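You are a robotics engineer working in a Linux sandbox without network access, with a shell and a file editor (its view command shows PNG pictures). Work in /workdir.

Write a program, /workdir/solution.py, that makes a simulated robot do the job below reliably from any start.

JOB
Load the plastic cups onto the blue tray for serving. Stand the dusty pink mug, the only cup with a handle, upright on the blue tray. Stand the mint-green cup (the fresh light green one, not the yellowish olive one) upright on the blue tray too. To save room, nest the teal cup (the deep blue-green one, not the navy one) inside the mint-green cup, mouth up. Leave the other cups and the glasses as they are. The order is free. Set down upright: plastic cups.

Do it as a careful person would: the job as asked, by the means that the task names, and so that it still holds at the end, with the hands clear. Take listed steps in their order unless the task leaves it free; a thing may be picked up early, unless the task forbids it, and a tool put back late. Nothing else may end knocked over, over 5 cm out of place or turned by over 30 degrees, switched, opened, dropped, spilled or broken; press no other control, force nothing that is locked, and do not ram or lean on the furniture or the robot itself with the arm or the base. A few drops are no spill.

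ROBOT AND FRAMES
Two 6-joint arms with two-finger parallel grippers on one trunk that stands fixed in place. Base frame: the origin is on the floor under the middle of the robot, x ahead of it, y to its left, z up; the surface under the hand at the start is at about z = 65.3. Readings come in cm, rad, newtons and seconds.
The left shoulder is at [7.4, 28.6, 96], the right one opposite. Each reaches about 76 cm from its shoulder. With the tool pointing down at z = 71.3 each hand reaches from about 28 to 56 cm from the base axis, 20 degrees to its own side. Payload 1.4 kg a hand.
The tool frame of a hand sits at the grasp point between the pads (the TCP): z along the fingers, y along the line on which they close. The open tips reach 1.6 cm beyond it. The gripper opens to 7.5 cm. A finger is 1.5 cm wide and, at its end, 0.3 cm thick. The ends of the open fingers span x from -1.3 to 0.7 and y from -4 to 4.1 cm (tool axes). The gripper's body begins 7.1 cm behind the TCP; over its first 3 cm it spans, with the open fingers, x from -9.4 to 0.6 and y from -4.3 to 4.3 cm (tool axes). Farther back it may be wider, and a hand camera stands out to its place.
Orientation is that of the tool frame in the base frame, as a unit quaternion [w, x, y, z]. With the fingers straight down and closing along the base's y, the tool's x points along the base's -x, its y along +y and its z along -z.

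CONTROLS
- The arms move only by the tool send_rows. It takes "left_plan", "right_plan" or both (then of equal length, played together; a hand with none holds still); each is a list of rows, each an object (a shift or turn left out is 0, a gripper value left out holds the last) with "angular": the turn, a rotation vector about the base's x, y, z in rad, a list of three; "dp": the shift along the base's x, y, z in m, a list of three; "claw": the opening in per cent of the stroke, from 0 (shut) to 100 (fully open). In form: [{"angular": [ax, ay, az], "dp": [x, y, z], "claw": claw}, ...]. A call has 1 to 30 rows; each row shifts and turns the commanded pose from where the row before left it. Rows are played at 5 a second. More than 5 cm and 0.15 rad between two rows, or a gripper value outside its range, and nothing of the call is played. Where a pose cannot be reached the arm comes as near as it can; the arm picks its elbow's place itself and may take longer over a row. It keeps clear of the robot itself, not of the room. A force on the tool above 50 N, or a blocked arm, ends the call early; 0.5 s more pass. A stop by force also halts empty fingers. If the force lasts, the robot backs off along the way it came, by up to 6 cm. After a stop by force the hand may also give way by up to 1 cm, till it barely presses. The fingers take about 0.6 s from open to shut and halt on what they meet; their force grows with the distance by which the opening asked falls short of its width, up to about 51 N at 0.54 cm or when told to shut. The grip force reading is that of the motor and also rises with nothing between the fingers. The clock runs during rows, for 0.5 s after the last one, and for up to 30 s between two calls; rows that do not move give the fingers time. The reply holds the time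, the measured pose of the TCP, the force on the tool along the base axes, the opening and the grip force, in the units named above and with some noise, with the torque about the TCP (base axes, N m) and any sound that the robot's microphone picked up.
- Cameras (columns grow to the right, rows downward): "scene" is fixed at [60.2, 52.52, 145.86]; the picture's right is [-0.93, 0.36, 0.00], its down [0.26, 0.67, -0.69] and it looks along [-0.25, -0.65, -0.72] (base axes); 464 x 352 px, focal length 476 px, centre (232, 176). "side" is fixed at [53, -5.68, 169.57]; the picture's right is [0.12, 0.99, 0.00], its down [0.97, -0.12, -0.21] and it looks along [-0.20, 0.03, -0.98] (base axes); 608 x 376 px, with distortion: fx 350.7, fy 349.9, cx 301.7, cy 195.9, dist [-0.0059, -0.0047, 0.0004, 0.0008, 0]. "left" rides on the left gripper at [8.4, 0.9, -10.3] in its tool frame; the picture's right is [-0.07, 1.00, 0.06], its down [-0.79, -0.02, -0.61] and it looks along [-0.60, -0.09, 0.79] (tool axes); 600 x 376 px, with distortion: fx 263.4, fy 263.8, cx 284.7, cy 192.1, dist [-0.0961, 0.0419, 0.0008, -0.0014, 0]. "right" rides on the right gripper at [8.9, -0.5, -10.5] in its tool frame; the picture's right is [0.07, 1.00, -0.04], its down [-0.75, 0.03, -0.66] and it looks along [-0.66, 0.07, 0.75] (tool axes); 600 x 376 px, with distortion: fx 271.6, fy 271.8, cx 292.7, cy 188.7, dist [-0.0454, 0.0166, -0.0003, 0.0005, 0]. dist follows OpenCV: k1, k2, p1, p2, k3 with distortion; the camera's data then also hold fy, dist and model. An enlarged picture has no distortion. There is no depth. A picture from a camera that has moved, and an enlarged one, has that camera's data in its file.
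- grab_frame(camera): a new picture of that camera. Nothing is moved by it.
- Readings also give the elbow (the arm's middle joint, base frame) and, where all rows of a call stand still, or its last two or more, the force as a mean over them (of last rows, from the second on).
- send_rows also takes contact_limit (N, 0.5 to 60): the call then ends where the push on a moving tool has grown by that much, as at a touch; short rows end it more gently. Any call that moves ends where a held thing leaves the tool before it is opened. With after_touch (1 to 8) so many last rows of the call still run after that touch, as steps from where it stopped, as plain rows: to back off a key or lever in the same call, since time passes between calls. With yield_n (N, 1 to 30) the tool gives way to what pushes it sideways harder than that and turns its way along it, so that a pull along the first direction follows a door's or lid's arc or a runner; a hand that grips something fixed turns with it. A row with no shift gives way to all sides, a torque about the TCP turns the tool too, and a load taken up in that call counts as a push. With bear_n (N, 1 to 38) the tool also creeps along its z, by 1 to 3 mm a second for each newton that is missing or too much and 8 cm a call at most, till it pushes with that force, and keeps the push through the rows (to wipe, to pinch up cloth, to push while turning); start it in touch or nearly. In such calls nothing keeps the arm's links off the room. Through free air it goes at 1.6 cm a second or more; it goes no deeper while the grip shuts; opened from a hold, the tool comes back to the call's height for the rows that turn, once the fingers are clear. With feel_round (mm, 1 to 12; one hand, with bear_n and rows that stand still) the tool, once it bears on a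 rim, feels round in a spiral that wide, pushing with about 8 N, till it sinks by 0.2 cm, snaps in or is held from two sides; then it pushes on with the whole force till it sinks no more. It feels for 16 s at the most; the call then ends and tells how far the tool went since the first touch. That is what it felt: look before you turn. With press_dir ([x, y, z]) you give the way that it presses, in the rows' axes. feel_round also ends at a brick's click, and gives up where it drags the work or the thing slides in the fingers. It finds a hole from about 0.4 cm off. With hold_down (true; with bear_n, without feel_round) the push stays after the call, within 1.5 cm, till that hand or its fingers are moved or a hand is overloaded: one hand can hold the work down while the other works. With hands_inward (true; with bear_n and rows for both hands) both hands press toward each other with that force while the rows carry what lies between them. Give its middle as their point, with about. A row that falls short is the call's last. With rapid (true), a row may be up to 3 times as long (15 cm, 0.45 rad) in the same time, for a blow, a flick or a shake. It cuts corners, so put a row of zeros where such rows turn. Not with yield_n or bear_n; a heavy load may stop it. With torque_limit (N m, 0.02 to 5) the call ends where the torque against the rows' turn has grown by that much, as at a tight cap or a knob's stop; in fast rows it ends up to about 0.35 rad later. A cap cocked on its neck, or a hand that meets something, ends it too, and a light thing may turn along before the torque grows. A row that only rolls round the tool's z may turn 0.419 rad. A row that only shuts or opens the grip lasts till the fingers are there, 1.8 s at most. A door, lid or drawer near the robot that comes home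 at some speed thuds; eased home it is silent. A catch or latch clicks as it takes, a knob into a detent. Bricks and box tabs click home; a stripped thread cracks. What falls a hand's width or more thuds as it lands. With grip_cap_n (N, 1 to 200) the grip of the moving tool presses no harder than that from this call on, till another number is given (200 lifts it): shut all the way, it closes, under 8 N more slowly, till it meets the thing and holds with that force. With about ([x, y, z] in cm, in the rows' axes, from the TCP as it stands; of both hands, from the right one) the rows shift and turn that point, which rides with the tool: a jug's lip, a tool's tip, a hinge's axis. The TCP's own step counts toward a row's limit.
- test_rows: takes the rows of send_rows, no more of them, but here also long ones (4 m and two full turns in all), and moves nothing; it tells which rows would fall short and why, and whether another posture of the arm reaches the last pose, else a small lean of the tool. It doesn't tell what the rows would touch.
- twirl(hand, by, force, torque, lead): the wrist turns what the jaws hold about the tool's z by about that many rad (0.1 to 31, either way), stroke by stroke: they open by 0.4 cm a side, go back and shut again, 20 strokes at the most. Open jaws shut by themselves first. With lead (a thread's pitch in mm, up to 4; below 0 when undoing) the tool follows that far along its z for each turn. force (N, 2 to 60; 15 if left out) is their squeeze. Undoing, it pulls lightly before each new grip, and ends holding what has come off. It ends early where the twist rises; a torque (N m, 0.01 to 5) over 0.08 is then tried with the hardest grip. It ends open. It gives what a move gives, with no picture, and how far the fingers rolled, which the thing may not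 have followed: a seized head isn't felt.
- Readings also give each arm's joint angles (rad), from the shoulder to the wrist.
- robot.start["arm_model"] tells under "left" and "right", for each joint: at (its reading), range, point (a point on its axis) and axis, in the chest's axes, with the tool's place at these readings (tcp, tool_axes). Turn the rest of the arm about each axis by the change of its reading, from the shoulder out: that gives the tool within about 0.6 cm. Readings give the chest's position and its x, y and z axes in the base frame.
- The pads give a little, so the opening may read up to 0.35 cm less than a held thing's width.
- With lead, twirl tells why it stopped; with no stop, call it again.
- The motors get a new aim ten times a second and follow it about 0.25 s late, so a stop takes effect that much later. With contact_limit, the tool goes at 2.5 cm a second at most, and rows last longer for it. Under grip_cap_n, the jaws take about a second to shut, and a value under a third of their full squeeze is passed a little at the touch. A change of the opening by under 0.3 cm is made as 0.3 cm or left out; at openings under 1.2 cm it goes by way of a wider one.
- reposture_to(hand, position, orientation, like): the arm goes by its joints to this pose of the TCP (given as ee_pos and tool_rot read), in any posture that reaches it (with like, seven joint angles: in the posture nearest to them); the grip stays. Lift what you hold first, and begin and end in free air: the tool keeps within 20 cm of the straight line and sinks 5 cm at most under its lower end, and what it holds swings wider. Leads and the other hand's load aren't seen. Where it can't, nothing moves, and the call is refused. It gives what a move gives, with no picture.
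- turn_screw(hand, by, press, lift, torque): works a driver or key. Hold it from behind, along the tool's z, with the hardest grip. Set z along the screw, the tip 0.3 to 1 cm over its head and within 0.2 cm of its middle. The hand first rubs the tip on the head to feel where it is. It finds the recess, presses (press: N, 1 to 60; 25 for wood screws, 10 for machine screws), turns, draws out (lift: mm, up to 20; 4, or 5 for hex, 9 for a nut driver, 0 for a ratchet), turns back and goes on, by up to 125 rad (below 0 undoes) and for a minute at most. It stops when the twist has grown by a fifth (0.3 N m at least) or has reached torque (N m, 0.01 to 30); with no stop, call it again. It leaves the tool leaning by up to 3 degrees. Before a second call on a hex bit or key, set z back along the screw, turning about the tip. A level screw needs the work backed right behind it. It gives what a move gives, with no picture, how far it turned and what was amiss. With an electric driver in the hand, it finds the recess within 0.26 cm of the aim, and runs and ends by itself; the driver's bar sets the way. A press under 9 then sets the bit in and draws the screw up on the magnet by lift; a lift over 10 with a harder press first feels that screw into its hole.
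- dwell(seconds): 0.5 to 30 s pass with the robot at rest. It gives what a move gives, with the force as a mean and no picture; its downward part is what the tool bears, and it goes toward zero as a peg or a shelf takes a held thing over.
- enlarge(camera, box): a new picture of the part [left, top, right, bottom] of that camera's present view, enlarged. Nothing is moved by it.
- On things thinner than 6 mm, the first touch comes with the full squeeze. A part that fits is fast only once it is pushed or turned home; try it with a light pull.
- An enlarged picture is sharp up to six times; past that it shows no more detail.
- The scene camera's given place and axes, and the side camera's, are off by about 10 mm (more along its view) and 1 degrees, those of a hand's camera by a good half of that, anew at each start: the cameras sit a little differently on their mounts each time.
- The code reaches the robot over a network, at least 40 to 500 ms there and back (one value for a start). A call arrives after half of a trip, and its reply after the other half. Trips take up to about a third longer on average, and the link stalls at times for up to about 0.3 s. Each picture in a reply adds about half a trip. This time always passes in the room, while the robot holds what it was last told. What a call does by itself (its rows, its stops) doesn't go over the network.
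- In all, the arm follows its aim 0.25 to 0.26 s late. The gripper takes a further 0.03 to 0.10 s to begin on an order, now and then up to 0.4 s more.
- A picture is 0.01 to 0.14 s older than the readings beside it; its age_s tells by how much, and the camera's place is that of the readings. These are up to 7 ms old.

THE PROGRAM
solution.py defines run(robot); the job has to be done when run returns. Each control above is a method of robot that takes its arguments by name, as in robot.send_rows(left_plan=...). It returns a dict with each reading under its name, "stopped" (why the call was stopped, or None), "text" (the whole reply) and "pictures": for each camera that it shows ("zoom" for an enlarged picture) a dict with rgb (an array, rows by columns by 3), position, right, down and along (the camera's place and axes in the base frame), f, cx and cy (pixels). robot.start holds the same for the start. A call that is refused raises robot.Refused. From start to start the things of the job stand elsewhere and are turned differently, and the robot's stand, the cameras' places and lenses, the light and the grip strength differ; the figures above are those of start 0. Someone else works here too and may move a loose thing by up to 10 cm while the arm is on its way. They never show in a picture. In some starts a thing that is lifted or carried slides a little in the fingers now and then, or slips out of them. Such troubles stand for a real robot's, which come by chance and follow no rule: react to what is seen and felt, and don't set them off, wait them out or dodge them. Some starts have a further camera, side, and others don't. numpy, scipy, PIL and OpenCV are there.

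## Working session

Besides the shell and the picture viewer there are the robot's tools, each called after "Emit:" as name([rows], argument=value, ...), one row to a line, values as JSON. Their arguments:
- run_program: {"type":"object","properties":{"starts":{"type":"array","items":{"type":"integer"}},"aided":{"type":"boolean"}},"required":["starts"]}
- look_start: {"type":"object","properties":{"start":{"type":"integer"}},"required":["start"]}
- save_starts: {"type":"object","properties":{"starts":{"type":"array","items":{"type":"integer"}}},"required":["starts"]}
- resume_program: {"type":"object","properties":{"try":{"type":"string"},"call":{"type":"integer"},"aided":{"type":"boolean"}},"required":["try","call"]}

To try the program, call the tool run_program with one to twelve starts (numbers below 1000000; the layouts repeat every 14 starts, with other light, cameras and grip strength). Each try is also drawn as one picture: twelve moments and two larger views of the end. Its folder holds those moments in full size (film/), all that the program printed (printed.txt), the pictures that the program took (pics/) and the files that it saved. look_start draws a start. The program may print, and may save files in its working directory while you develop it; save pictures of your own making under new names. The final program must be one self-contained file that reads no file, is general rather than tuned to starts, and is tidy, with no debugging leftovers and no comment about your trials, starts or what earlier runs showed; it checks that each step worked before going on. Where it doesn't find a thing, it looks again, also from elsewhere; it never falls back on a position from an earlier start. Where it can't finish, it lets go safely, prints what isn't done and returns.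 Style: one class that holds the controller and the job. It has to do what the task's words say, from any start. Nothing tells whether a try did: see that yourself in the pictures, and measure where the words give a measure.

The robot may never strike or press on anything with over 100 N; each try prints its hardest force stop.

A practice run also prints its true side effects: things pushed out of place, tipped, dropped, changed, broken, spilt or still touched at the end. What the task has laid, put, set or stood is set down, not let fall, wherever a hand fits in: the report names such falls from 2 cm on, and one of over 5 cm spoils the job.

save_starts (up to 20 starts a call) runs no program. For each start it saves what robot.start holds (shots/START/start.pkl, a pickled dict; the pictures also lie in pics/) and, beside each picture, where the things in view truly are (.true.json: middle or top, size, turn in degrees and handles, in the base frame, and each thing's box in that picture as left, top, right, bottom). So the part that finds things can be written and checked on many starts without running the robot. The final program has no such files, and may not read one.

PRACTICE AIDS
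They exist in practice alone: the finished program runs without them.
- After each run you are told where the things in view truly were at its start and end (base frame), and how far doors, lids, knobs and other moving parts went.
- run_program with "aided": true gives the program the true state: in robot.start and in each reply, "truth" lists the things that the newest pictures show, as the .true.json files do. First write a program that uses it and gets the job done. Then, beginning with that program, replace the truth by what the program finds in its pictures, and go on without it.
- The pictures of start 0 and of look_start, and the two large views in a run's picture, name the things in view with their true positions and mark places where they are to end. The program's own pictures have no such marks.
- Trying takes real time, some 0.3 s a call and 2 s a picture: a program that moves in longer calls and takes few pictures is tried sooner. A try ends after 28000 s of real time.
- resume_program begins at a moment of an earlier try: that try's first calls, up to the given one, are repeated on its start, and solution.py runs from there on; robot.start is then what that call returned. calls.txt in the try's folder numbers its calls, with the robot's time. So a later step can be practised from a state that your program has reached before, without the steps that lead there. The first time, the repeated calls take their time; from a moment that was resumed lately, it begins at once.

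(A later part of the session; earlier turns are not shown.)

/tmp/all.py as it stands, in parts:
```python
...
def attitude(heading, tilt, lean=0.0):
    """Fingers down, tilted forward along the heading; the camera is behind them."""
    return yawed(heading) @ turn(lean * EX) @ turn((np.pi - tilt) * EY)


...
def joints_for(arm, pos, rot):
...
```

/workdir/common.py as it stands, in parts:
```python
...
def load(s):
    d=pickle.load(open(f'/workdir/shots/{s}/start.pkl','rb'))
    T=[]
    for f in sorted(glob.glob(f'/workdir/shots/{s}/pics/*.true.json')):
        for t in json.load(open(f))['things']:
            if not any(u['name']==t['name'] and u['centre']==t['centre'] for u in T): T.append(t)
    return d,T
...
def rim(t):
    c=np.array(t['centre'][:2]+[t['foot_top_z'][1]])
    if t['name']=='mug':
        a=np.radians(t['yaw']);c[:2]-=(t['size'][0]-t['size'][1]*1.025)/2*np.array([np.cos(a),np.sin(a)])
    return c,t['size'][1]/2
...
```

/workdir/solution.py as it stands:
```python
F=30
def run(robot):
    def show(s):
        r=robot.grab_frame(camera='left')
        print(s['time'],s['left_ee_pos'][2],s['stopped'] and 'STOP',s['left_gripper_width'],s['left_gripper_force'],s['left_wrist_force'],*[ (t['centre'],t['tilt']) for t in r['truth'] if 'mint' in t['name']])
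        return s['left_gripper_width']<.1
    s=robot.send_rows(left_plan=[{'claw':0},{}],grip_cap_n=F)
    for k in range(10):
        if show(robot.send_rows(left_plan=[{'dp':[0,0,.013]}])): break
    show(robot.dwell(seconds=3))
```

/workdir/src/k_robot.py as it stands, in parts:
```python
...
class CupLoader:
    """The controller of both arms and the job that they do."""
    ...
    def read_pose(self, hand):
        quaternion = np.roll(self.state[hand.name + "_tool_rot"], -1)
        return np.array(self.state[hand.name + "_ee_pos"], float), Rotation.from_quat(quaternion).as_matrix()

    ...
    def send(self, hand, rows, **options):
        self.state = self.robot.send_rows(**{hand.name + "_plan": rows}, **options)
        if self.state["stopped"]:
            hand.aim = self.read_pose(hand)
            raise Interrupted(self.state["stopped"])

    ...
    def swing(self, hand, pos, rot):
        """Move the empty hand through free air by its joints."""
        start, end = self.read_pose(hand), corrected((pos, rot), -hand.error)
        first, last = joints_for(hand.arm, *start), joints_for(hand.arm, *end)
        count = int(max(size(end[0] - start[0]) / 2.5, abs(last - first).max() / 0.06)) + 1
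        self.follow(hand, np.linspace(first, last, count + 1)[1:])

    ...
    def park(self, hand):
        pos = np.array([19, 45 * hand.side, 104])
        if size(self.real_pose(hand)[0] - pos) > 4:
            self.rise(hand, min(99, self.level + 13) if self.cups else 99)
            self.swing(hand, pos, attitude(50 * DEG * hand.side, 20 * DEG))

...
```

Emit:
resume_program(try="014_start35", call=51, aided=true)

```text
start 35: the program ran to its end; ended at 118 s after 23 calls; force stops 0; side effects: cup mint is still touched; picture: runs/018_start35/film.png
truly, at the start (base frame, cm): mug middle [22.9, -0.2, 71.5], turned 98.0 degrees; tray middle [55.9, 8.4, 67.7], turned 88.0 degrees; mint plastic cup middle [37.6, -5.1, 71.3], turned -97.0 degrees; plastic cup middle [51.8, -14.4, 71.3], turned -17.0 degrees; plastic cup middle [35.7, -13.5, 71.3], turned -73.0 degrees; navy plastic cup middle [41.3, -21.2, 71.3], turned -145.0 degrees; pale grey plastic cup middle [45.2, -9.3, 71.3], turned 87.0 degrees; olive plastic cup middle [49.3, -27.1, 71.3], turned -105.0 degrees; slim glass middle [33.8, 10.8, 73.3], turned -23.0 degrees; faceted glass middle [33.6, 4.0, 72.4], turned 52.0 degrees; floral glass middle [34.2, 18.6, 72.8], turned 27.0 degrees; plain highball glass middle [26.9, 26.1, 73.2], turned -63.0 degrees; dark grey plastic cup middle [62.8, -18.5, 71.3], turned 98.0 degrees; short glass middle [27.8, 36.0, 70.9], turned 79.0 degrees
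truly, at the end (base frame, cm): mug middle [22.9, -0.2, 71.5], turned 98.0 degrees; tray middle [55.9, 8.5, 67.7], turned 88.0 degrees; mint plastic cup middle [37.0, -4.5, 82.8], turned -97.0 degrees; plastic cup middle [51.8, -14.4, 71.3], turned -17.0 degrees; faceted glass middle [33.6, 4.0, 72.4], turned 52.0 degrees; plastic cup middle [35.7, -13.5, 71.3], turned -73.0 degrees; pale grey plastic cup middle [45.2, -9.3, 71.3], turned 87.0 degrees; slim glass middle [33.8, 10.8, 73.3], turned -23.0 degrees; navy plastic cup middle [41.3, -21.2, 71.3], turned -145.0 degrees; floral glass middle [34.2, 18.6, 72.8], turned 27.0 degrees; olive plastic cup middle [49.3, -27.1, 71.3], turned -105.0 degrees; plain highball glass middle [26.9, 26.1, 73.2], turned -63.0 degrees; dark grey plastic cup middle [62.8, -18.5, 71.3], turned 98.0 degrees; short glass middle [27.8, 36.0, 70.9], turned 79.0 degrees
103.8 75.42 None 0.49 28.9 [0.2, -1.6, -1.3] ([37.2, -4.7, 71.3], 1)
104.9 76.45 None 0.49 29.1 [0.5, -0.1, -2.6] ([36.8, -4.2, 72.3], 2)
106.0 77.87 None 0.49 29.0 [2.9, -2.5, -3.4] ([36.9, -4.3, 73.7], 2)
107.1 79.07 None 0.49 29.0 [-0.4, 0.4, -3.8] ([36.8, -4.3, 74.9], 2)
108.2 80.38 None 0.49 28.9 [0.3, 0.6, -3.3] ([36.9, -4.4, 76.2], 2)
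109.2 81.6 None 0.49 28.9 [0.7, -0.8, -2.1] ([36.9, -4.4, 77.4], 2)
110.3 83.02 None 0.49 28.7 [-0.5, 0.0, -4.5] ([36.9, -4.4, 78.8], 2)
111.4 84.37 None 0.49 28.5 [0.1, -0.5, -2.4] ([36.9, -4.4, 80.2], 2)
112.5 85.56 None 0.49 29.6 [0.2, 0.0, -2.3] ([37.0, -4.5, 81.4], 2)
113.7 86.95 None 0.49 28.9 [-2.4, 3.6, -3.1] ([37.0, -4.5, 82.8], 2)
117.6 86.96 None 0.49 28.7 [-0.3, -0.3, -2.3] ([37.0, -4.5, 82.8], 2)
```

```bash
cd /workdir && cat > exp1.py <<'E'

def run(robot):
    import pickle
    c=CupLoader(robot);log=[]
    for h in c.hands: c.park(h)
    for h in c.hands:
        for pi,(p,R) in enumerate([(np.array([40,10*h.side,99.]),attitude(-h.side*30*DEG,15*DEG)),(np.array([62,10*h.side,95.]),attitude(-h.side*15*DEG,45*DEG)),(np.array([72,3*h.side,93.]),attitude(-h.side*30*DEG,64*DEG))]):
            c.swing(h,p,R)
            for ax in (2,0):
              for d in [-.3]*7+[.3]*7+[-.3]*7+[2.1,-2.1,2.1,(-.3,7),(.3,7)]:
                d,n=d if isinstance(d,tuple) else (d,1)
                v=np.zeros(3);v[ax]=d
                c.send(h,[{'dp':(v/100).tolist()}]*n+[{}]);h.aim=(h.aim[0]+n*v,h.aim[1])
                log.append(dict(h=h.name,pi=pi,ax=ax,d=d*n,aim=h.aim,read=c.read_pose(h),q=c.state[h.name+'_joint angles'],qa=joints_for(h.arm,*h.aim),qr=joints_for(h.arm,*c.read_pose(h)),F=c.state[h.name+'_wrist_force'],short='short' in c.state['text']))
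        c.park(h)
    pickle.dump(log,open('log.pkl','wb'))
E
cat src/*.py exp1.py > solution.py
```

```text
(no output)
```

Emit:
run_program(starts=[44,37], aided=true)

```text
start 44: the program ran to its end; ended at 390 s after 324 calls; force stops 0; side effects: none; picture: runs/019_start44/film.png
truly, at the start (base frame, cm): mug middle [73.4, -6.7, 77.7], turned -179.0 degrees; tray middle [62.3, 15.2, 73.4], turned 89.0 degrees; mint plastic cup middle [46.1, -1.1, 77.5], turned -107.0 degrees; plastic cup middle [29.6, -6.9, 77.5], turned 25.0 degrees; slim glass middle [38.5, 15.4, 79.3], turned -17.0 degrees; floral glass middle [38.0, 23.9, 78.7], turned 33.0 degrees; plain highball glass middle [32.0, 31.6, 79.1], turned -17.0 degrees; faceted glass middle [37.8, 5.4, 78.3], turned 36.0 degrees; short glass middle [33.7, 39.5, 76.8], turned 94.0 degrees; plastic cup middle [43.5, -10.4, 77.5], turned -67.0 degrees; short glass middle [33.3, 48.1, 76.8], turned 154.0 degrees; pale grey plastic cup middle [57.9, -6.1, 77.5], turned 104.0 degrees; olive plastic cup middle [59.7, -25.1, 77.5], turned -124.0 degrees
truly, at the end (base frame, cm): mug middle [73.4, -6.7, 77.7], turned -179.0 degrees; tray middle [62.3, 15.2, 73.4], turned 89.0 degrees; mint plastic cup middle [46.1, -1.1, 77.5], turned -107.0 degrees; plastic cup middle [29.6, -6.9, 77.5], turned 25.0 degrees; short glass middle [33.3, 48.1, 76.8], turned 154.0 degrees; plain highball glass middle [32.0, 31.6, 79.1], turned -17.0 degrees; short glass middle [33.7, 39.5, 76.8], turned 94.0 degrees; short glass middle [32.6, 59.5, 76.8], turned 161.0 degrees; floral glass middle [38.0, 23.9, 78.7], turned 33.0 degrees; short glass middle [32.7, 70.2, 76.8], turned 108.0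 degrees; dimpled glass middle [45.0, 63.1, 76.4], turned 108.0 degrees

start 37: the program ran to its end; ended at 374 s after 326 calls; force stops 0; side effects: none; picture: runs/019_start37/film.png
truly, at the start (base frame, cm): mug middle [62.1, 1.5, 73.7], turned 162.0 degrees; tray middle [61.5, 18.6, 69.3], turned 89.0 degrees; mint plastic cup middle [45.1, 2.6, 73.2], turned -109.0 degrees; plastic cup middle [26.3, 0.5, 73.2], turned -63.0 degrees; floral glass middle [38.2, 26.2, 74.6], turned 31.0 degrees; slim glass middle [38.4, 18.3, 75.1], turned -19.0 degrees; plain highball glass middle [32.7, 33.6, 75.0], turned -19.0 degrees; plastic cup middle [42.4, -6.1, 73.2], turned -69.0 degrees; faceted glass middle [35.2, 9.1, 74.2], turned 37.0 degrees; short glass middle [31.6, 41.6, 72.7], turned 84.0 degrees; navy plastic cup middle [50.4, -10.2, 73.2], turned -109.0 degrees; pale grey plastic cup middle [51.7, -1.1, 73.2], turned 91.0 degrees; olive plastic cup middle [53.7, -20.1, 73.2], turned -90.0 degrees; short glass middle [38.0, 49.5, 72.7], turned 123.0 degrees; short glass middle [34.2, 58.6, 72.7], turned 126.0 degrees; dark grey plastic cup middle [67.1, -14.6, 73.2], turned 121.0 degrees
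truly, at the end (base frame, cm): mug middle [62.1, 1.5, 73.7], turned 162.0 degrees; tray middle [61.5, 18.6, 69.3], turned 89.0 degrees; mint plastic cup middle [45.1, 2.6, 73.2], turned -109.0 degrees; plastic cup middle [26.3, 0.5, 73.2], turned -63.0 degrees; plain highball glass middle [32.7, 33.6, 75.0], turned -19.0 degrees; short glass middle [31.6, 41.6, 72.7], turned 84.0 degrees; short glass middle [38.0, 49.5, 72.7], turned 123.0 degrees; short glass middle [34.2, 58.6, 72.7], turned 126.0 degrees; floral glass middle [38.2, 26.2, 74.6], turned 31.0 degrees; short glass middle [34.4, 69.9, 72.7], turned 106.0 degrees; slim glass middle [38.4, 18.3, 75.1], turned -19.0 degrees
```

```bash
cd /workdir && python -c "import matplotlib; print(matplotlib.__version__)"; cat > t10.py <<'E'
import pickle,numpy as np,cv2
np.set_printoptions(precision=1,suppress=True,linewidth=220)
for s in (44,37):
    L=pickle.load(open(f'runs/019_start{s}/log.pkl','rb'))
    for h in('right','left'):
      for pi in range(3):
        l=[r for r in L if r['h']==h and r['pi']==pi and r['ax']==2]
        z0=l[0]['aim'][0][2]
        if h=='right' and s==44 and pi==0: print('aim     ',' '.join('%4.1f'%(r['aim'][0][2]-z0) for r in l))
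        print(s,h[0],pi,'z',' '.join('%4.1f'%(r['read'][0][2]-z0) for r in l),sum(r['short'] for r in l))
        l=[r for r in L if r['h']==h and r['pi']==pi]
        D=np.array([r['qa']-r['qr'] for r in l])*1000
        print('      lead min',D.min(0),'max',D.max(0))
E
python t10.py
```

```text
aim       0.0 -0.3 -0.6 -0.9 -1.2 -1.5 -1.8 -1.5 -1.2 -0.9 -0.6 -0.3  0.0  0.3  0.0 -0.3 -0.6 -0.9 -1.2 -1.5 -1.8  0.3 -1.8  0.3 -1.8  0.3
44 r 0 z  0.3  0.1 -0.3 -0.6 -0.9 -1.3 -1.7 -1.6 -1.3 -1.1 -0.8 -0.4  0.0  0.4  0.4  0.2 -0.3 -0.5 -0.9 -1.4 -1.7  0.4 -1.7  0.3 -1.6  0.2 0
      lead min [ -6.1 -19.8 -22.7 -15.3  -3.   -9.5] max [ 4.9 21.7 21.1 14.1  6.5  7.2]
44 r 1 z  0.8  0.6  0.2 -0.2 -0.5 -0.5 -0.9 -1.0 -0.9 -0.6 -0.3 -0.0  0.2  0.5  0.5  0.3 -0.0 -0.3 -0.6 -1.0 -1.3  0.4 -1.3  0.4 -1.1  0.2 0
      lead min [ -5.9 -23.8 -14.8 -16.1  -7.3  -6.2] max [ 3.6 18.4 17.9 11.3  8.2  5.2]
44 r 2 z  0.5 -0.0 -0.0 -0.8 -1.3 -1.3 -1.4 -1.4 -1.4 -1.0 -0.2 -0.3  0.1  0.6  0.7 -0.5 -0.5 -1.0 -1.5 -1.6 -1.8  1.1 -1.4  0.9 -1.4 -0.2 0
      lead min [ -1.5 -33.4 -22.8 -26.9  -8.8  -7.9] max [ 3.7 17.9 35.7 13.2  5.1 -1.6]
44 l 0 z  0.5  0.2 -0.3 -0.7 -0.9 -1.2 -1.5 -1.5 -1.3 -0.9 -0.7 -0.4  0.1  0.4  0.4  0.1 -0.2 -0.5 -0.8 -1.1 -1.5  0.5 -1.4  0.6 -1.5  0.3 0
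      lead min [ -6.7 -16.7 -18.  -13.1 -10.2  -5.5] max [ 6.2 18.2 13.5  9.8  1.8 11.1]
44 l 1 z  0.7  0.6  0.4 -0.0 -0.4 -0.7 -0.9 -0.9 -0.9 -0.5 -0.6 -0.3 -0.2  0.2  0.1  0.1 -0.2 -0.4 -0.6 -0.8 -1.1 -0.2 -1.1 -0.3 -1.2  0.1 0
      lead min [ -5.6 -21.8 -24.6 -16.5  -7.   -5.8] max [ 6.1 23.7 18.  14.5  6.2  6. ]
44 l 2 z  0.4  0.5 -0.8 -1.1 -1.0 -2.2 -2.2 -2.2 -1.9 -2.0 -0.4 -0.6 -0.6 -0.1 -0.4 -0.9 -1.0 -1.8 -1.6 -1.9 -1.9  1.0 -2.0  0.3 -2.4 -0.1 0
      lead min [ -4.  -25.7 -39.1 -23.6  -4.5   1.4] max [ 0.6 40.4 26.4 29.5 10.5  8. ]
37 r 0 z  0.3  0.1 -0.1 -0.5 -0.7 -1.0 -1.2 -1.2 -1.1 -0.9 -0.6 -0.3  0.0  0.3  0.3  0.1 -0.1 -0.5 -0.8 -1.0 -1.4  0.2 -1.6  0.3 -1.4  0.3 0
      lead min [ -7.4 -18.2 -16.4 -10.7  -5.4 -12.4] max [ 7.3 11.1 15.5  7.6  7.7  8.4]
37 r 1 z  0.6  0.4  0.2 -0.2 -0.3 -0.6 -0.9 -0.9 -1.0 -0.8 -0.5 -0.3 -0.1  0.4  0.4  0.3  0.1 -0.3 -0.4 -0.7 -1.0  0.3 -0.9  0.3 -1.1  0.2 0
      lead min [ -4.9 -23.2 -18.8 -18.6  -7.6  -5.1] max [ 4.7 19.9 18.2 13.   5.4  9.2]
37 r 2 z  0.7  0.8  0.5 -0.5 -0.4 -0.9 -0.8 -0.8 -0.8 -1.0 -0.2 -0.4  0.5  0.5  0.1 -0.1 -0.3 -0.6 -1.2 -1.7 -1.6  0.6 -1.2  0.9 -2.3  0.4 0
      lead min [ -1.7 -22.4 -52.4  -8.5  -8.9  -6.1] max [ 3.5 35.5 10.3 31.8  6.   1.5]
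37 l 0 z  0.5  0.4 -0.1 -0.4 -0.7 -1.1 -1.4 -1.4 -1.2 -0.7 -0.5 -0.3  0.1  0.4  0.4  0.2 -0.3 -0.6 -1.0 -1.2 -1.5  0.3 -1.6  0.3 -1.6  0.3 0
      lead min [ -5.8 -16.6 -13.8 -10.3  -7.5  -5.8] max [ 5.2 11.6 13.8 12.2 -0.2 10.9]
37 l 1 z  0.8  0.6  0.4  0.2 -0.5 -0.6 -0.8 -0.8 -0.8 -0.7 -0.3 -0.3 -0.0  0.3  0.3  0.4  0.2 -0.1 -0.5 -0.5 -1.0  0.1 -0.8  0.3 -0.9  0.4 0
      lead min [ -4.4 -23.1 -24.4 -16.5  -7.5  -8.5] max [ 6.7 26.8 16.7 18.6  3.2  4.4]
37 l 2 z  0.6  0.5  0.2 -0.0 -0.8 -1.5 -1.4 -1.5 -1.4 -1.2 -0.7 -0.2 -0.2  0.5  0.5 -0.7 -0.6 -0.5 -0.9 -1.0 -1.6  0.2 -1.2  0.5 -1.6  0.1 0
      lead min [ -5.  -22.7 -38.7 -14.8 -10.5  -2. ] max [ 4.  35.2 19.5 32.4  6.4  7. ]Traceback (most recent call last):
  File "<string>", line 1, in <module>
    import matplotlib; print(matplotlib.__version__)
    ^^^^^^^^^^^^^^^^^
ModuleNotFoundError: No module named 'matplotlib'
```

```bash
cd /workdir && cat > t10.py <<'E'
import pickle,numpy as np,cv2
np.set_printoptions(precision=1,suppress=True,linewidth=250)
for s,h,pi in ((44,'right',1),(44,'right',2)):
    L=pickle.load(open(f'runs/019_start{s}/log.pkl','rb'))
    for ax in (2,0):
        l=[r for r in L if r['h']==h and r['pi']==pi and r['ax']==ax]
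        print(s,h,pi,'ax',ax,'q',np.round(l[0]['qr'],2).tolist())
        for j in(1,2,3):
            q0=l[0]['qa'][j]
            print(' j%d aim '%j,' '.join('%4.0f'%(1000*(r['qa'][j]-q0)) for r in l))
            print('    lead',' '.join('%4.0f'%(1000*(r['qa'][j]-r['qr'][j])) for r in l))
        for k in(0,2): print('   err%s '%'xyz'[k],' '.join('%4.1f'%(r['read'][0][k]-r['aim'][0][k]) for r in l))
E
python t10.py
```

```text
44 right 1 ax 2 q [0.36, 0.77, 1.04, 0.54, 0.06, 0.06]
 j1 aim     0    0    1    1    2    3    4    3    2    1    1    0    0   -0    0    0    1    1    2    3    4   -0    4   -0    4   -0
    lead   14   10   12   10   11    9   10    8    9    8    7    5    8    8    7    5    5    6    5    6    9    7    6    6    7    4
 j2 aim     0   11   23   33   44   54   64   54   44   33   23   11    0  -12    0   11   23   33   44   54   64  -12   64  -12   64  -12
    lead   -1   13    6    8    5   18    9    1   -8   -6   -4   -2  -10   -8    4   11   13    9   13    8   -0  -10    6  -10   10  -12
 j3 aim     0  -12  -23  -35  -46  -57  -68  -57  -46  -35  -23  -12    0   12    0  -12  -23  -35  -46  -57  -68   12  -68   12  -68   12
    lead   -1  -12   -9  -11   -9  -16   -7    1    8    6    7    4    8    6   -4  -10  -15  -10  -16  -10   -3    6   -6   10   -7    6
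   errx  -0.1 -0.0 -0.1 -0.1 -0.1  0.0  0.0  0.0 -0.1 -0.1  0.0 -0.0 -0.1 -0.1 -0.1 -0.0 -0.1 -0.1 -0.1 -0.1 -0.1 -0.1 -0.0 -0.0  0.0 -0.2
   errz   0.8  0.9  0.8  0.7  0.7  1.0  0.9  0.5  0.3  0.3  0.3  0.3  0.2  0.2  0.5  0.6  0.6  0.6  0.6  0.5  0.5  0.1  0.5  0.1  0.7 -0.1
44 right 1 ax 0 q [0.36, 0.78, 1.05, 0.54, 0.07, 0.07]
 j1 aim     0  -14  -29  -42  -56  -69  -82  -69  -56  -42  -29  -14    0   15    0  -14  -29  -42  -56  -69  -82   15  -82   15  -82   15
    lead  -10  -16  -18  -19  -19  -20  -20   -8    7   13   15   14   15   14   -2  -17  -21  -20  -23  -23  -21   18  -24   17  -21   14
 j2 aim     0   25   49   73   95  118  140  118   95   73   49   25    0  -26    0   25   49   73   95  118  140  -26  140  -26  140  -26
    lead    3    6   10   10    8   13   10   -9  -14   -7  -12  -12  -15  -10   16    6   13   10   18   17   18   -7    6   -1   13  -11
 j3 aim     0  -10  -20  -30  -39  -48  -57  -48  -39  -30  -20  -10    0   11    0  -10  -20  -30  -39  -48  -57   11  -57   11  -57   11
    lead    1   -8  -13  -11   -7  -11   -9   -3    7    5    9    9   11    7   -4   -6  -11   -9  -14  -16  -15   11  -13    9  -11   10
   errx   0.0 -0.1 -0.1 -0.1 -0.0  0.0  0.0 -0.3 -0.1 -0.0 -0.1 -0.1 -0.1 -0.1  0.2 -0.1  0.0 -0.0  0.1  0.0  0.0 -0.0 -0.1  0.1  0.0 -0.1
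   errz  -0.4 -0.8 -0.8 -0.8 -0.9 -0.8 -0.8 -0.9 -0.0  0.5  0.5  0.5  0.5  0.5  0.4 -0.8 -0.8 -0.9 -0.8 -0.8 -0.7  0.9 -1.2  1.0 -0.9  0.5
44 right 2 ax 2 q [0.36, 1.22, 0.51, 0.3, -0.15, -0.07]
 j1 aim     0   -2   -4   -5   -5   -5   -5   -5   -5   -5   -4   -2    0    3    0   -2   -4   -5   -5   -5   -5    3   -5    3   -5    3
    lead   -0    2   -3   -3   -6   -4   -7   -5   -6   -1   -7   -6   -3    5    1   -3   -6   -5   -5   -7   -8    6  -10   -2   -9    5
 j2 aim     0   16   31   45   58   70   82   70   58   45   31   16    0  -18    0   16   31   45   58   70   82  -18   82  -18   82  -18
    lead   19    9   27   16   14   18   31   14    5   -1   25   12    9    0   20    5   22   12    8   16   24    8   35   22   36  -23
 j3 aim     0  -14  -27  -40  -53  -65  -76  -65  -53  -40  -27  -14    0   15    0  -14  -27  -40  -53  -65  -76   15  -76   15  -76   15
    lead  -17  -13  -23  -18  -15  -16  -26  -10   -1   -0  -13   -7   -5   -1  -17   -9  -20  -13  -13  -16  -23    1  -26  -11  -27   13
   errx   0.0 -0.0  0.0 -0.0 -0.0  0.0  0.0  0.0  0.0 -0.0  0.1  0.1  0.1  0.1  0.1 -0.0 -0.0 -0.0 -0.1 -0.0 -0.0  0.2  0.1  0.1  0.1 -0.1
   errz   0.5  0.3  0.6  0.1 -0.1  0.2  0.4  0.1 -0.2 -0.1  0.4 -0.0  0.1  0.3  0.7 -0.2  0.1 -0.1 -0.3 -0.1  0.0  0.8  0.4  0.6  0.4 -0.5
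44 right 2 ax 0 q [0.36, 1.21, 0.57, 0.28, -0.15, -0.07]
 j1 aim     0  -29  -55  -78 -100 -120 -139 -120 -100  -78  -55  -29    0   35    0  -29  -55  -78 -100 -120 -139   35 -139   35 -139   35
    lead  -24  -28  -20  -19  -24  -25  -25   -4    8   10   11    7   11    4  -19  -24  -24  -30  -28  -30  -30   12  -32   -3  -33   18
 j2 aim     0   58  108  153  195  233  269  233  195  153  108   58    0  -69    0   58  108  153  195  233  269  -69  269  -69  269  -69
    lead   14   28   11   10   19   23   19    7    3   -1   -5    7   -7   10   10   11   15   27   25   27   28   -3   29   34   31  -11
 j3 aim     0  -28  -53  -75  -95 -114 -131 -114  -95  -75  -53  -28    0   34    0  -28  -53  -75  -95 -114 -131   34 -131   34 -131   34
    lead  -12  -23  -16  -16  -20  -23  -19   -7    1    1    6   -4    8   -5   -5  -12  -14  -20  -22  -22  -24    4  -25  -11  -23    6
   errx  -0.1 -0.0 -0.2 -0.2 -0.1 -0.0 -0.0  0.0  0.1  0.0  0.0  0.1  0.1  0.1 -0.0 -0.1 -0.1 -0.0 -0.0  0.0  0.0  0.1  0.0  0.3  0.1  0.0
   errz  -1.2 -1.2 -1.2 -1.1 -1.2 -1.1 -1.2 -0.1  0.7  0.7  0.7  0.7  0.6  0.6 -1.0 -1.4 -1.3 -1.3 -1.2 -1.3 -1.2  0.8 -1.4  1.1 -1.3  0.9
```

```bash
cd /workdir && cat dev.py common.py | head -70; ls shots | tr '\n' ' '; cat feas.py | head -40
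```

```text
from common import *
SRC=''.join(open(f).read() for f in sorted(glob.glob('/workdir/src/*.py')));open('/tmp/all.py','w').write(SRC);exec(compile(SRC,'/tmp/all.py','exec'))
np.set_printoptions(precision=2,suppress=True,linewidth=170)
def und(pic):
    if 'dist' not in pic: return pic
    K=np.array([[pic['f'],0,pic['cx']-.5],[0,pic['fy'],pic['cy']-.5],[0,0,1]]);K2=K.copy();K2[1,1]=pic['f']
    return dict(pic,rgb=cv2.undistort(pic['rgb'],K,np.array(pic['dist']),None,K2))
def dots(im,uv,c=(255,255,0)):
    for u in np.clip(uv,-99,9999): cv2.circle(im,tuple(int(x) for x in np.round(u)),0,c)
def spose(s,h): return np.array(s[h+'_ee_pos']),Rotation.from_quat(np.roll(s[h+'_tool_rot'],-1)).as_matrix()
def seat_of(L,h):
    E=[e for e in L['log'] if e['tag'] in('open','view') and e['cam']==h];V=[make_view(e['pic']) for e in E];v=V[-1];s=E[-1]['state']
    v.pos,v.rot=relative(spose(s,h),(v.pos,v.rot));v.field=np.mean([u.field for u in V],0)
    x,q=settle(v,finger_outline(s[h+'_gripper_width']),np.zeros(3),np.r_[[.6*DEG]*3,[.6]*3]);return undone((v.pos,v.rot),x,0)
def tcups(T,glass=False):
    o=[]
    for k,t in enumerate(T):
        if 'cup' in t['name'] or t['name']=='mug' or (glass and 'glass' in t['name']):
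            kd={0:'mug',2:'mint',3:'teal'}.get(k,'glass' if 'glass' in t['name'] else 'cup');o.append(make_cup(kd,rim(t)[0],rim(t)[1]/SHAPES.get(kd,SHAPES['cup'])[0],t['size'][2]))
    return o
def views_of(L,cams=('scene','side','right','left')):
    V=[];seats={h:seat_of(L,h) for h in('right','left')}
    for e in L['log']:
        if e['cam'] not in cams or e['tag']=='open': continue
        v=make_view(e['pic']);v.cam=e['cam'];v.raw=e['pic']['rgb']
        if e['tag']=='fixed': v.bearer=(v.pos,v.rot);v.seat=(np.zeros(3),np.eye(3));v.spread=FIXED_SPREAD;place_view(v,np.zeros(6))
        else: v.bearer=spose(e['state'],e['cam']);v.seat=seats[e['cam']];v.spread=HAND_SPREAD;place_view(v,np.zeros(6));hide_hand(v,*v.bearer,0)
        V.append(v)
    return V
import pickle, json, glob, numpy as np, cv2
def load(s):
    d=pickle.load(open(f'/workdir/shots/{s}/start.pkl','rb'))
    T=[]
    for f in sorted(glob.glob(f'/workdir/shots/{s}/pics/*.true.json')):
        for t in json.load(open(f))['things']:
            if not any(u['name']==t['name'] and u['centre']==t['centre'] for u in T): T.append(t)
    return d,T
def montage(ims,n,path,w=None,gamma=0.75,labels=None):
    out=[]
    H=max(i.shape[0] for i in ims);W=max(i.shape[1] for i in ims)
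    for k,im in enumerate(ims):
        c=np.zeros((H,W,3),np.uint8);c[:im.shape[0],:im.shape[1]]=(255*(im/255.)**gamma).astype(np.uint8)[...,::-1]
        if w: c=cv2.resize(c,(w,int(H*w/W)),interpolation=cv2.INTER_AREA)
        cv2.putText(c,str(labels[k] if labels else k),(3,16),0,.55,(0,255,255),1);out.append(c)
    while len(out)%n: out.append(out[0]*0)
    cv2.imwrite(path,np.vstack([np.hstack(out[i:i+n]) for i in range(0,len(out),n)]))
def rd(f): return cv2.imread(f)[...,::-1].copy()
def rim(t):
    c=np.array(t['centre'][:2]+[t['foot_top_z'][1]])
    if t['name']=='mug':
        a=np.radians(t['yaw']);c[:2]-=(t['size'][0]-t['size'][1]*1.025)/2*np.array([np.cos(a),np.sin(a)])
    return c,t['size'][1]/2
def alltruth(s):
    import os
    s%=14;T=[]
    src=[load(k)[1] for k in range(s,200,14) if os.path.exists(f'/workdir/shots/{k}')]
    src+=[pickle.load(open(f,'rb'))['truth'] for f in glob.glob(f'/workdir/runs/00[34]_start{s}/log.pkl')]
    for l in src:
        for t in l:
            if not any(u['name']==t['name'] and u['centre']==t['centre'] for u in T): T.append(t)
    return T
0 1 10 11 12 13 14 15 16 17 18 19 2 3 4 5 6 7 8 9 from vis0 import *
D=np.radians
def hand(w):
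    P=[]
    for back,x0,th in ((0,-.4,.3),(1.2,-1.3,.45),(2.4,-2.3,.6),(3.6,-3.3,1.),(5,-4.7,1.5),(6.3,-7,1.9),(7,-8.7,2.1),(9,-9.4,2.8)):
        for x in np.linspace(x0,.6,int((.6-x0)/1.5)+2):
            for s in(-1,1): P.append([x,s*(w/2+th),1.6-back,0])
    P+=[[9,-.5,-11,1.7]]+[[x,0,-11,.7] for x in(0,2,4,6)]+[[-4.4,0,z,3.2] for z in(-10,-13,-17,-21,-24)]
    return np.array(P)
H=hand(2.6)
for s in range(14):
    d,_=load(s);T=alltruth(s);ob=[t for t in T if t['name']!='tray']
    for i in (0,2,3):
        t=T[i];C,r=rim(t);O=np.array([np.r_[rim(o)[0],rim(o)[1]] for o in ob if o is not t])
        if i==0:
            a=D(t['yaw']);O=np.vstack([O]+[np.r_[C+np.array([np.cos(a)*(r+k),np.sin(a)*(r+k),-1.]),.7] for k in(.5,1.5,2.5)])
        out=[]
        for h in('right','left'):
            arm=Arm(d['arm_model'][h],np.array(d['chest position']));best=[]
            for hd in range(-180,180,6):
                for sg in(-1,1):
                    for th in range(-50,81,5):
                        R=tool(D(hd),D(th),-sg*D(5));n=sg*rz(D(hd))@EY
                        p=C+n*(r-.25)-EZ*2.2-R@[0.1,0,1.6]
                        if arm.margin(p,R)<.04: continue
                        W=p+H[:,:3]@R.T
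                        dh=np.linalg.norm(W[:,None,:2]-O[:,:2],axis=2)-O[:,3];dz=W[:,None,2]-O[:,2]
                        cl=(np.hypot(np.maximum(dh,0),np.maximum(dz,0))+np.minimum(np.maximum(dh,dz),0)-H[:,3:]).min()
                        best.append((min(cl,1.5)-abs(th-20)/40,round(float(cl),1),hd,sg,th))
            out.append((h[0],max(best)[1:] if best else None))
        print(s,t['name'][:4],C.round(0),out)
```

Emit:
save_starts(starts=[58,72,86,100,114,128,51,65,79,93])

```text
shots/58: start.pkl, pics/000_scene.true.json, pics/000_right.true.json, pics/000_left.true.json, pics/000_side.true.json
shots/72: start.pkl, pics/000_scene.true.json, pics/000_right.true.json, pics/000_left.true.json, pics/000_side.true.json
shots/86: start.pkl, pics/000_scene.true.json, pics/000_right.true.json, pics/000_left.true.json, pics/000_side.true.json
shots/100: start.pkl, pics/000_scene.true.json, pics/000_right.true.json, pics/000_left.true.json, pics/000_side.true.json
shots/114: start.pkl, pics/000_scene.true.json, pics/000_right.true.json, pics/000_left.true.json, pics/000_side.true.json
shots/128: start.pkl, pics/000_scene.true.json, pics/000_right.true.json, pics/000_left.true.json, pics/000_side.true.json
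shots/51: start.pkl, pics/000_scene.true.json, pics/000_right.true.json, pics/000_left.true.json, pics/000_side.true.json
shots/65: start.pkl, pics/000_scene.true.json, pics/000_right.true.json, pics/000_left.true.json, pics/000_side.true.json
shots/79: start.pkl, pics/000_scene.true.json, pics/000_right.true.json, pics/000_left.true.json, pics/000_side.true.json
shots/93: start.pkl, pics/000_scene.true.json, pics/000_right.true.json, pics/000_left.true.json, pics/000_side.true.json
```

```bash
cd /workdir && cat > t11.py <<'E'
from common import *
import os,re
rows=[]
for s in sorted(map(int,os.listdir('shots'))):
    d,T=load(s);rows.append((s%14,s,T))
for f in glob.glob('runs/012_*/log.pkl')+glob.glob('runs/006_*/log.pkl'):
    s=int(re.findall(r'start(\d+)',f)[0]);rows.append((s%14,s,pickle.load(open(f,'rb'))['truth']))
for l,s,T in sorted(rows,key=lambda r:r[:2]):
    o=''
    for i in(0,2,3):
        c,r=rim(T[i]);o+=' | %s %s d%.0f'%(T[i]['name'][:4],np.round(c).astype(int).tolist(),min(np.hypot(c[0]-5.4,c[1]-k*28.6) for k in(-1,1)))
    print(l,s,o)
E
python t11.py | awk '{print}' | cut -c1-110
```

```text
0 0  | mug [55, -20, 75] d51 | mint [29, -9, 74] d30 | plas [41, -10, 74] d40
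0 14  | mug [55, -20, 75] d51 | mint [29, -9, 74] d30 | plas [41, -10, 74] d40
1 1  | mug [60, -14, 77] d56 | mint [42, -7, 77] d43 | plas [28, -6, 77] d32
1 15  | mug [60, -14, 77] d56 | mint [42, -7, 77] d43 | plas [28, -6, 77] d32
1 29  | mug [60, -14, 77] d56 | mint [42, -7, 77] d43 | plas [28, -6, 77] d32
2 2  | mug [75, -7, 83] d73 | mint [46, -1, 83] d49 | plas [30, -7, 83] d33
2 16  | mug [75, -7, 83] d73 | mint [46, -1, 83] d49 | plas [30, -7, 83] d33
2 44  | mug [75, -7, 83] d73 | mint [46, -1, 83] d49 | plas [30, -7, 83] d33
2 58  | mug [75, -7, 83] d73 | mint [46, -1, 83] d49 | plas [30, -7, 83] d33
2 72  | mug [75, -7, 83] d73 | mint [46, -1, 83] d49 | plas [30, -7, 83] d33
2 86  | mug [75, -7, 83] d73 | mint [46, -1, 83] d49 | plas [30, -7, 83] d33
2 100  | mug [75, -7, 83] d73 | mint [46, -1, 83] d49 | plas [30, -7, 83] d33
2 114  | mug [75, -7, 83] d73 | mint [46, -1, 83] d49 | plas [30, -7, 83] d33
2 128  | mug [75, -7, 83] d73 | mint [46, -1, 83] d49 | plas [30, -7, 83] d33
3 3  | mug [60, -5, 76] d60 | mint [29, 1, 75] d36 | plas [44, 2, 75] d47
3 17  | mug [60, -5, 76] d60 | mint [29, 1, 75] d36 | plas [44, 2, 75] d47
3 17  | mug [60, -5, 76] d60 | mint [29, 1, 75] d36 | plas [44, 2, 75] d47
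3 31  | mug [60, -5, 76] d60 | mint [29, 1, 75] d36 | plas [44, 2, 75] d47
4 4  | mug [56, -3, 74] d56 | mint [40, 0, 73] d44 | plas [24, 2, 73] d32
4 18  | mug [56, -3, 74] d56 | mint [40, 0, 73] d44 | plas [24, 2, 73] d32
4 18  | mug [56, -3, 74] d56 | mint [40, 0, 73] d44 | plas [24, 2, 73] d32
4 32  | mug [56, -3, 74] d56 | mint [40, 0, 73] d44 | plas [24, 2, 73] d32
5 5  | mug [62, -8, 75] d60 | mint [32, 3, 75] d37 | plas [48, 1, 75] d51
5 19  | mug [62, -8, 75] d60 | mint [32, 3, 75] d37 | plas [48, 1, 75] d51
5 19  | mug [62, -8, 75] d60 | mint [32, 3, 75] d37 | plas [48, 1, 75] d51
5 33  | mug [62, -8, 75] d60 | mint [32, 3, 75] d37 | plas [48, 1, 75] d51
6 6  | mug [62, -1, 86] d63 | mint [41, 0, 85] d46 | plas [20, 0, 85] d32
6 20  | mug [66, -10, 77] d63 | mint [47, -10, 76] d46 | plas [28, -9, 76] d30
6 34  | mug [66, -10, 77] d63 | mint [47, -10, 76] d46 | plas [28, -9, 76] d30
7 7  | mug [23, -2, 76] d32 | mint [38, -5, 76] d40 | plas [52, -14, 76] d49
7 21  | mug [23, -2, 76] d32 | mint [38, -5, 76] d40 | plas [52, -14, 76] d49
7 35  | mug [23, -2, 76] d32 | mint [38, -5, 76] d40 | plas [52, -14, 76] d49
8 8  | mug [55, -19, 74] d50 | mint [40, -11, 73] d39 | plas [28, -9, 73] d30
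8 22  | mug [55, -19, 74] d50 | mint [40, -11, 73] d39 | plas [28, -9, 73] d30
8 36  | mug [55, -19, 74] d50 | mint [40, -11, 73] d39 | plas [28, -9, 73] d30
9 9  | mug [64, 1, 79] d64 | mint [45, 3, 78] d47 | plas [26, 0, 78] d35
9 23  | mug [64, 1, 79] d64 | mint [45, 3, 78] d47 | plas [26, 0, 78] d35
9 37  | mug [64, 1, 79] d64 | mint [45, 3, 78] d47 | plas [26, 0, 78] d35
9 51  | mug [64, 1, 79] d64 | mint [45, 3, 78] d47 | plas [26, 0, 78] d35
9 65  | mug [64, 1, 79] d64 | mint [45, 3, 78] d47 | plas [26, 0, 78] d35
9 79  | mug [64, 1, 79] d64 | mint [45, 3, 78] d47 | plas [26, 0, 78] d35
9 93  | mug [64, 1, 79] d64 | mint [45, 3, 78] d47 | plas [26, 0, 78] d35
10 10  | mug [68, -7, 79] d66 | mint [41, -7, 78] d41 | plas [49, -4, 78] d50
10 38  | mug [68, -7, 79] d66 | mint [41, -7, 78] d41 | plas [49, -4, 78] d50
11 11  | mug [28, -4, 77] d33 | mint [46, -6, 77] d46 | plas [59, -13, 77] d56
11 39  | mug [28, -4, 77] d33 | mint [46, -6, 77] d46 | plas [59, -13, 77] d56
12 12  | mug [56, -14, 86] d53 | mint [40, -5, 85] d42 | plas [23, -3, 85] d31
12 40  | mug [56, -14, 86] d53 | mint [40, -5, 85] d42 | plas [23, -3, 85] d31
13 13  | mug [62, -12, 77] d59 | mint [30, -5, 76] d34 | plas [47, -5, 76] d48
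```

```bash
cd /workdir && for s in 34 38 40 44 37; do echo == $s; grep -E "PLAN|tilt [0-9]+ depth" runs/014_start$s/out.txt | sed -E 's/.*(t[0-9]+) [lr] \[.*\] w ([0-9.]+) err.*tilt ([0-9]+) depth ([-0-9.]+).*/(\2 \3 \4)/' | tr '\n' ' ' | sed 's/PLAN/\nPLAN/g'; echo; done; grep -h NEST runs/014*/out.txt
```

```text
== 34

PLAN mint r hd84 t30 gap3.1 room1.06 
PLAN mint l hd-60 t20 gap2.9 room0.57 (0.41 2 -0.3) (0.41 2 -0.3) (0.41 1 -0.3) 
PLAN teal l hd-90 t15 gap3.4 room0.70 (0.48 3 -0.8) (0.44 2 -0.6) (0.44 1 -0.6) (0.44 0 -0.6) (0.44 0 -0.5) (0.44 1 -0.6) (0.44 6 -0.3) 
PLAN mug r hd-18 t40 gap3.2 room0.67 (0.44 2 -0.7) (0.44 1 -0.7) (0.44 1 -0.8) 
== 38

PLAN mint l hd-90 t15 gap4.1 room0.91 
PLAN mint l hd-138 t15 gap4.2 room0.58 (0.44 1 -0.6) (0.44 1 -0.6) (0.44 1 -0.5) 
PLAN teal l hd-0 t15 gap3.4 room0.58 (0.44 0 -0.2) (0.44 0 -0.3) (0.44 0 -0.3) (0.44 0 -0.2) (0.44 0 -0.2) (0.44 1 -0.3) (0.44 1 -0.3) 
PLAN mug r hd-36 t55 gap1.2 room0.40 (0.66 1 -1.0) (0.66 3 -1.0) (0.66 0 -1.0) 
== 40

PLAN mint l hd-78 t15 gap2.9 room0.66 (0.47 2 -0.8) (0.47 2 -0.3) (0.47 1 -0.4) 
PLAN teal l hd-18 t20 gap3.0 room0.71 (0.49 1 -0.7) (0.49 2 -0.6) (0.49 1 -0.6) (0.49 0 -0.6) (0.49 0 -0.6) (0.49 1 -0.6) (0.49 5 0.3) 
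PLAN mug r hd-60 t30 gap3.3 room0.60 (0.44 0 -0.7) (0.44 2 -0.9) (0.44 1 -0.9) 
== 44

PLAN mint l hd-6 t15 gap3.7 room0.67 (0.47 1 -0.7) (0.47 1 -0.5) (0.47 1 -0.6) 
PLAN teal l hd-138 t20 gap3.4 room0.62 (0.47 1 -0.3) (0.47 2 -0.4) (0.47 1 -0.4) (0.47 1 -0.4) (0.47 0 -0.3) (0.47 1 -0.4) (0.47 0 -0.5) 
PLAN mug r hd36 t64 gap0.9 room0.13 
== 37

PLAN mint l hd6 t10 gap3.9 room0.90 (0.49 1 -0.4) (0.49 1 -0.2) (0.53 1 -0.2) 
PLAN teal l hd-144 t10 gap3.7 room0.54 
PLAN teal l hd-120 t15 gap3.0 room0.87 (0.49 4 -0.4) (0.45 4 -0.2) (0.45 2 -0.2) (0.45 1 -0.2) (0.45 1 -0.2) (0.45 1 -0.2) (0.45 0 -0.2) (0.45 1 -0.2) (0.45 1 -0.2) (0.45 1 -0.2) (0.45 2 -0.3) 
PLAN mug l hd-12 t45 gap2.9 room0.47 (0.53 2 -0.9) (0.32 9 0.3) 
  NEST true [ 0.8 -0.2 10.5] est-true [-0.75, 0.29, -0.2]
  NEST true [ 0.1  0.  10.5] est-true [0.0, -0.02, -0.13]
  NEST true [ 0.   0.  10.2] est-true [0.03, 0.03, -0.26]
  NEST true [-0.1 -0.1  9.5] est-true [0.15, 0.24, -0.38]
  NEST true [-0.2  0.   8.6] est-true [0.12, 0.02, -0.53]
  NEST true [-0.1 -0.1  6. ] est-true [1.11, 0.46, -0.75]
  NEST true [-0.7  0.8 11.8] est-true [0.57, -0.39, -0.26]
  NEST true [-0.5  0.4 11.3] est-true [0.28, -0.45, 0.14]
  NEST true [-0.2  0.  11.3] est-true [0.27, -0.08, -0.18]
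  NEST true [-0.3  0.1 11. ] est-true [0.37, -0.06, -0.16]
  NEST true [-0.1  0.1 12.8] est-true [0.27, -0.07, -0.08]
  NEST true [-0.3  0.1 11.7] est-true [0.31, -0.13, -0.07]
  NEST true [-0.4  0.1 11. ] est-true [0.31, -0.11, -0.05]
  NEST true [-0.3  0.1 10.9] est-true [0.22, -0.11, -0.15]
  NEST true [-0.2  0.2  9.7] est-true [0.3, -0.14, -0.17]
  NEST true [-0.1  0.2  6.2] est-true [-0.11, 0.21, -0.04]
  NEST true [ 0.5 -0.2 11.7] est-true [-0.45, 0.16, -0.23]
  NEST true [ 0.   0.1 11.3] est-true [0.07, -0.18, -0.29]
  NEST true [ 0.   0.2 11. ] est-true [0.06, -0.2, -0.41]
  NEST true [ 0.   0.2 10.7] est-true [-0.0, -0.13, -0.43]
  NEST true [-0.2  0.3  8.7] est-true [0.02, -0.08, -0.33]
  NEST true [0.  0.1 5.9] est-true [-0.11, -0.06, -0.23]
  NEST true [ 1.2 -0.1 12.9] est-true [-0.9, 0.05, -0.71]
  NEST true [-0.3  0.3 12.2] est-true [0.25, -0.18, -0.23]
  NEST true [-0.3  0.  11.8] est-true [0.3, -0.07, -0.27]
  NEST true [-0.4  0.  11. ] est-true [0.23, -0.03, -0.23]
  NEST true [-0.4  0.  10. ] est-true [0.42, 0.05, -0.33]
  NEST true [-0.1 -0.1  7. ] est-true [1.73, -0.15, -0.82]
  NEST true [-0.3  1.  12.7] est-true [0.1, -0.92, -0.3]
  NEST true [-0.4  0.3 12.1] est-true [0.12, -0.2, -0.17]
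  NEST true [-0.3  0.2 11.5] est-true [0.28, -0.28, -0.25]
  NEST true [-0.2  0.1 11.5] est-true [0.13, -0.06, -0.33]
  NEST true [-0.2  0.   9.2] est-true [-0.02, 0.03, -0.05]
  NEST true [ 0.  -0.2  6.6] est-true [0.0, 0.09, -0.08]
```

```bash
cd /workdir && grep -B12 -A2 "Looking again" runs/014_start40/out.txt | cut -c1-220; cat src/d_fit.py
```

```text
    glide [46.7 12.2 91.1] miss [0.1, -0.12, 0.55] F [1.9, -1.2, 1.9]
    fit see_load 156 0.72 [-0.3 -3.9  4.7] [1.2, -0.37, -0.71]
    fit see_load 159 0.73 [ 0.3 -0.5  0.1] [0.15, -0.03, -0.12]
    fit look 321 0.70 [-0.1  0.2 -0.1] [-0.05, 0.02, -0.05]
    fit look 139 0.79 [0. 0. 0.] [0.0, 0.0, 0.0]
  NEST true [-0.1 -0.1  7. ] est-true [1.73, -0.15, -0.82]
  LOOK 20 t168 l [46.8 12.1 91.7] w 0.49 err [-0.8 -4.4 -2.4] [ 0.2 -0.3  0.4] tilt 5 depth 0.3 mint [49.1, 14.0, 80.6] t0 | plas [49.0, 13.9, 87.6] t1
    glide [45.6 12.3 88.9] miss [0.27, 0.03, 0.26] F [-0.5, 0.1, 0.6]
    claw 2.2 2.18 [45.8 12.3 89.2]
    fit look 345 0.61 [-0.6  0.2  0.5] [-0.16, -0.31, -0.26]
    fit look 196 0.68 [-0.  0.  0.] [-1.64, 0.73, 0.32]
  LOOK 21 t174 l [46.1 12.6 93.7] w 2.18 err [-0.2 -4.5 -3. ] [0.4 0.1 0.7]  mint [47.3, 14.3, 80.6] t0 | plas [47.2, 14.4, 83.7] t1
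Looking again: the teal cup is not where it was
    claw 0 0.0 [ 19.5 -45.  103.9]
    claw 0 0.0 [ 19.2  45.  104.5]


def moved(points, motion, pivot):
    """Points after a small motion: a turn about the pivot, then a shift."""
    return pivot + (points - pivot) @ np.swapaxes(turn(motion[..., :3]), -1, -2) + motion[..., None, 3:]


def dashes(corners, step=0.3):
    """A polyline as short dashes, each a pair of points."""
    length = np.r_[0, np.cumsum(size(np.diff(corners, axis=0)))]
    at = np.arange(step / 2, length[-1], step)[:, None] + [0, 0.01]
    return np.stack([np.interp(at, length, values) for values in np.transpose(corners)], -1)


def settle(view, outline, pivot, spread):
    """The likely motion that lays an outline on the view's edges, and how well it fits (0 to 1)."""
    def pixels(units, end=0):
        return project(view, moved(outline[:, end], units * spread, pivot))

    if len(outline) < 15:
        return np.zeros(6), 0.0
    chance, best = np.random.default_rng(0), np.zeros(6)
    trials = np.vstack([best, 1.2 * chance.normal(size=(2500, 6))])
    clear = view.field * (view.blind == 0)[..., None]
    for blur in (5, 3.5, 2.5, 1.7, 1.2, 0.8, 0.5, 0.3):
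        way = pixels(best, 1) - pixels(best)
        field = cv2.GaussianBlur(clear, (0, 0), blur) * (0.2 + blur / 4)
        fits = edge_score(sample(field, pixels(trials)), way.astype(np.float32)).mean(1)
        elite = trials[np.argsort(0.5 * (trials**2).sum(1) - 100 * fits)[:int(2 + 6 * blur)]]
        best = elite[0]
        across = way[:, ::-1] * [1, -1] / size(way)[:, None]
        effect = 100 * ((pixels(best + 0.01 * np.eye(6)) - pixels(best)) * across).sum(-1)
        scatter = np.linalg.inv(6 * effect @ effect.T / (len(outline) * blur**2) + 4 * np.eye(6))
        trials = np.vstack([elite, np.resize(elite, (500, 6)) + chance.multivariate_normal(0 * best, scatter, 500)])
    return best * spread, edge_score(sample(clear, pixels(best)), way).mean()


def finger_sections(opening, side):
    """The corners of a finger's cross-sections from its tip back, in tool axes."""
    return np.array([[[x, side * (opening / 2 + y), z] for x in (0.6, far) for y in (0, thick)]
                     for z, far, thick in FINGER])


def finger_outline(opening):
    """The edges of both fingertips that stand against the background in the hand's camera."""
    fingers = [finger_sections(opening, side) for side in (-1, 1)]
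    return np.vstack([dashes(np.vstack([finger[2::-1, 1], finger[0, 0], finger[:3, 2]]), 0.1) for finger in fingers])


def hide_hand(view, pos, rot, opening):
    for side in (-1, 1):
        finger = pos + finger_sections(opening, side) @ rot.T
        for part in zip(finger, finger[1:]):
            fill_hull(view.blind, view, np.vstack(part), 13)
    body = np.array([[x, y, z] for x in (-9, 0.9) for y in (-5, 5) for z in (-5.6, -9)])
    fill_hull(view.blind, view, pos + body @ rot.T, 13)


def make_cup(kind, pos, mouth, height=None):
    """A standing cup, mug or glass whose mouth shows this radius."""
    r, foot, tall = mouth * np.array(SHAPES.get(kind, SHAPES["cup"]))
    return Record(kind=kind, pos=np.array(pos, float), rot=np.eye(3), mouth=mouth, r=r, foot=foot,
                  height=height or tall, handle=np.zeros((0, 3)))


def on_wall(cup, angles, depth):
    """Points of the outer wall; depth is 0 at the rim and 1 at the foot."""
    angles, depth = np.broadcast_arrays(angles, depth)
    r = cup.r + (cup.foot - cup.r) * depth
    return cup.pos + np.stack([r * np.cos(angles), r * np.sin(angles), -cup.height * depth], -1) @ cup.rot.T


def hull_of(cup):
    return on_wall(cup, np.linspace(0, 2 * np.pi, 24)[:, None], np.array([0, 1])).reshape(-1, 3)


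def near_side(view, cup):
    """The angles round the cup at which its outer wall faces the camera."""
    x, y, z = (view.pos - cup.pos) @ cup.rot
    half = np.arccos(np.clip((cup.r + z * (cup.r - cup.foot) / cup.height) / np.hypot(x, y), -1, 1))
    return np.arctan2(y, x) + np.linspace(-half, half, 15)


def cup_outline(view, cup):
    near = near_side(view, cup)
    lines = [on_wall(cup, near, 0)]
    if (view.pos - cup.pos) @ cup.rot[:, 2] > 0:
        lines = [cup.pos + cup.mouth * ring(48) @ cup.rot.T,
                 on_wall(cup, np.linspace(near[-1], near[0] + 2 * np.pi, 30), 0)]
    if np.ptp(near) > 1 and cup.kind != "glass":
        lines += [on_wall(cup, near, 1)] + [on_wall(cup, near[end], np.array([0, 1])) for end in (0, -1)]
    return np.vstack([dashes(line) for line in lines])


def visible_outlines(view, cups):
    """The part of each cup's outline that neither the hand nor a nearer cup hides."""
    hidden, outlines = view.blind.copy(), [None] * len(cups)
    for k in np.argsort([size((cup.pos - view.pos)[:2]) - cup.pos[2] for cup in cups]):
        outline = cup_outline(view, cups[k])
        outlines[k] = outline[unmasked(hidden, project(view, outline[:, 0]))]
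        fill_hull(hidden, view, hull_of(cups[k]))
    return outlines
```

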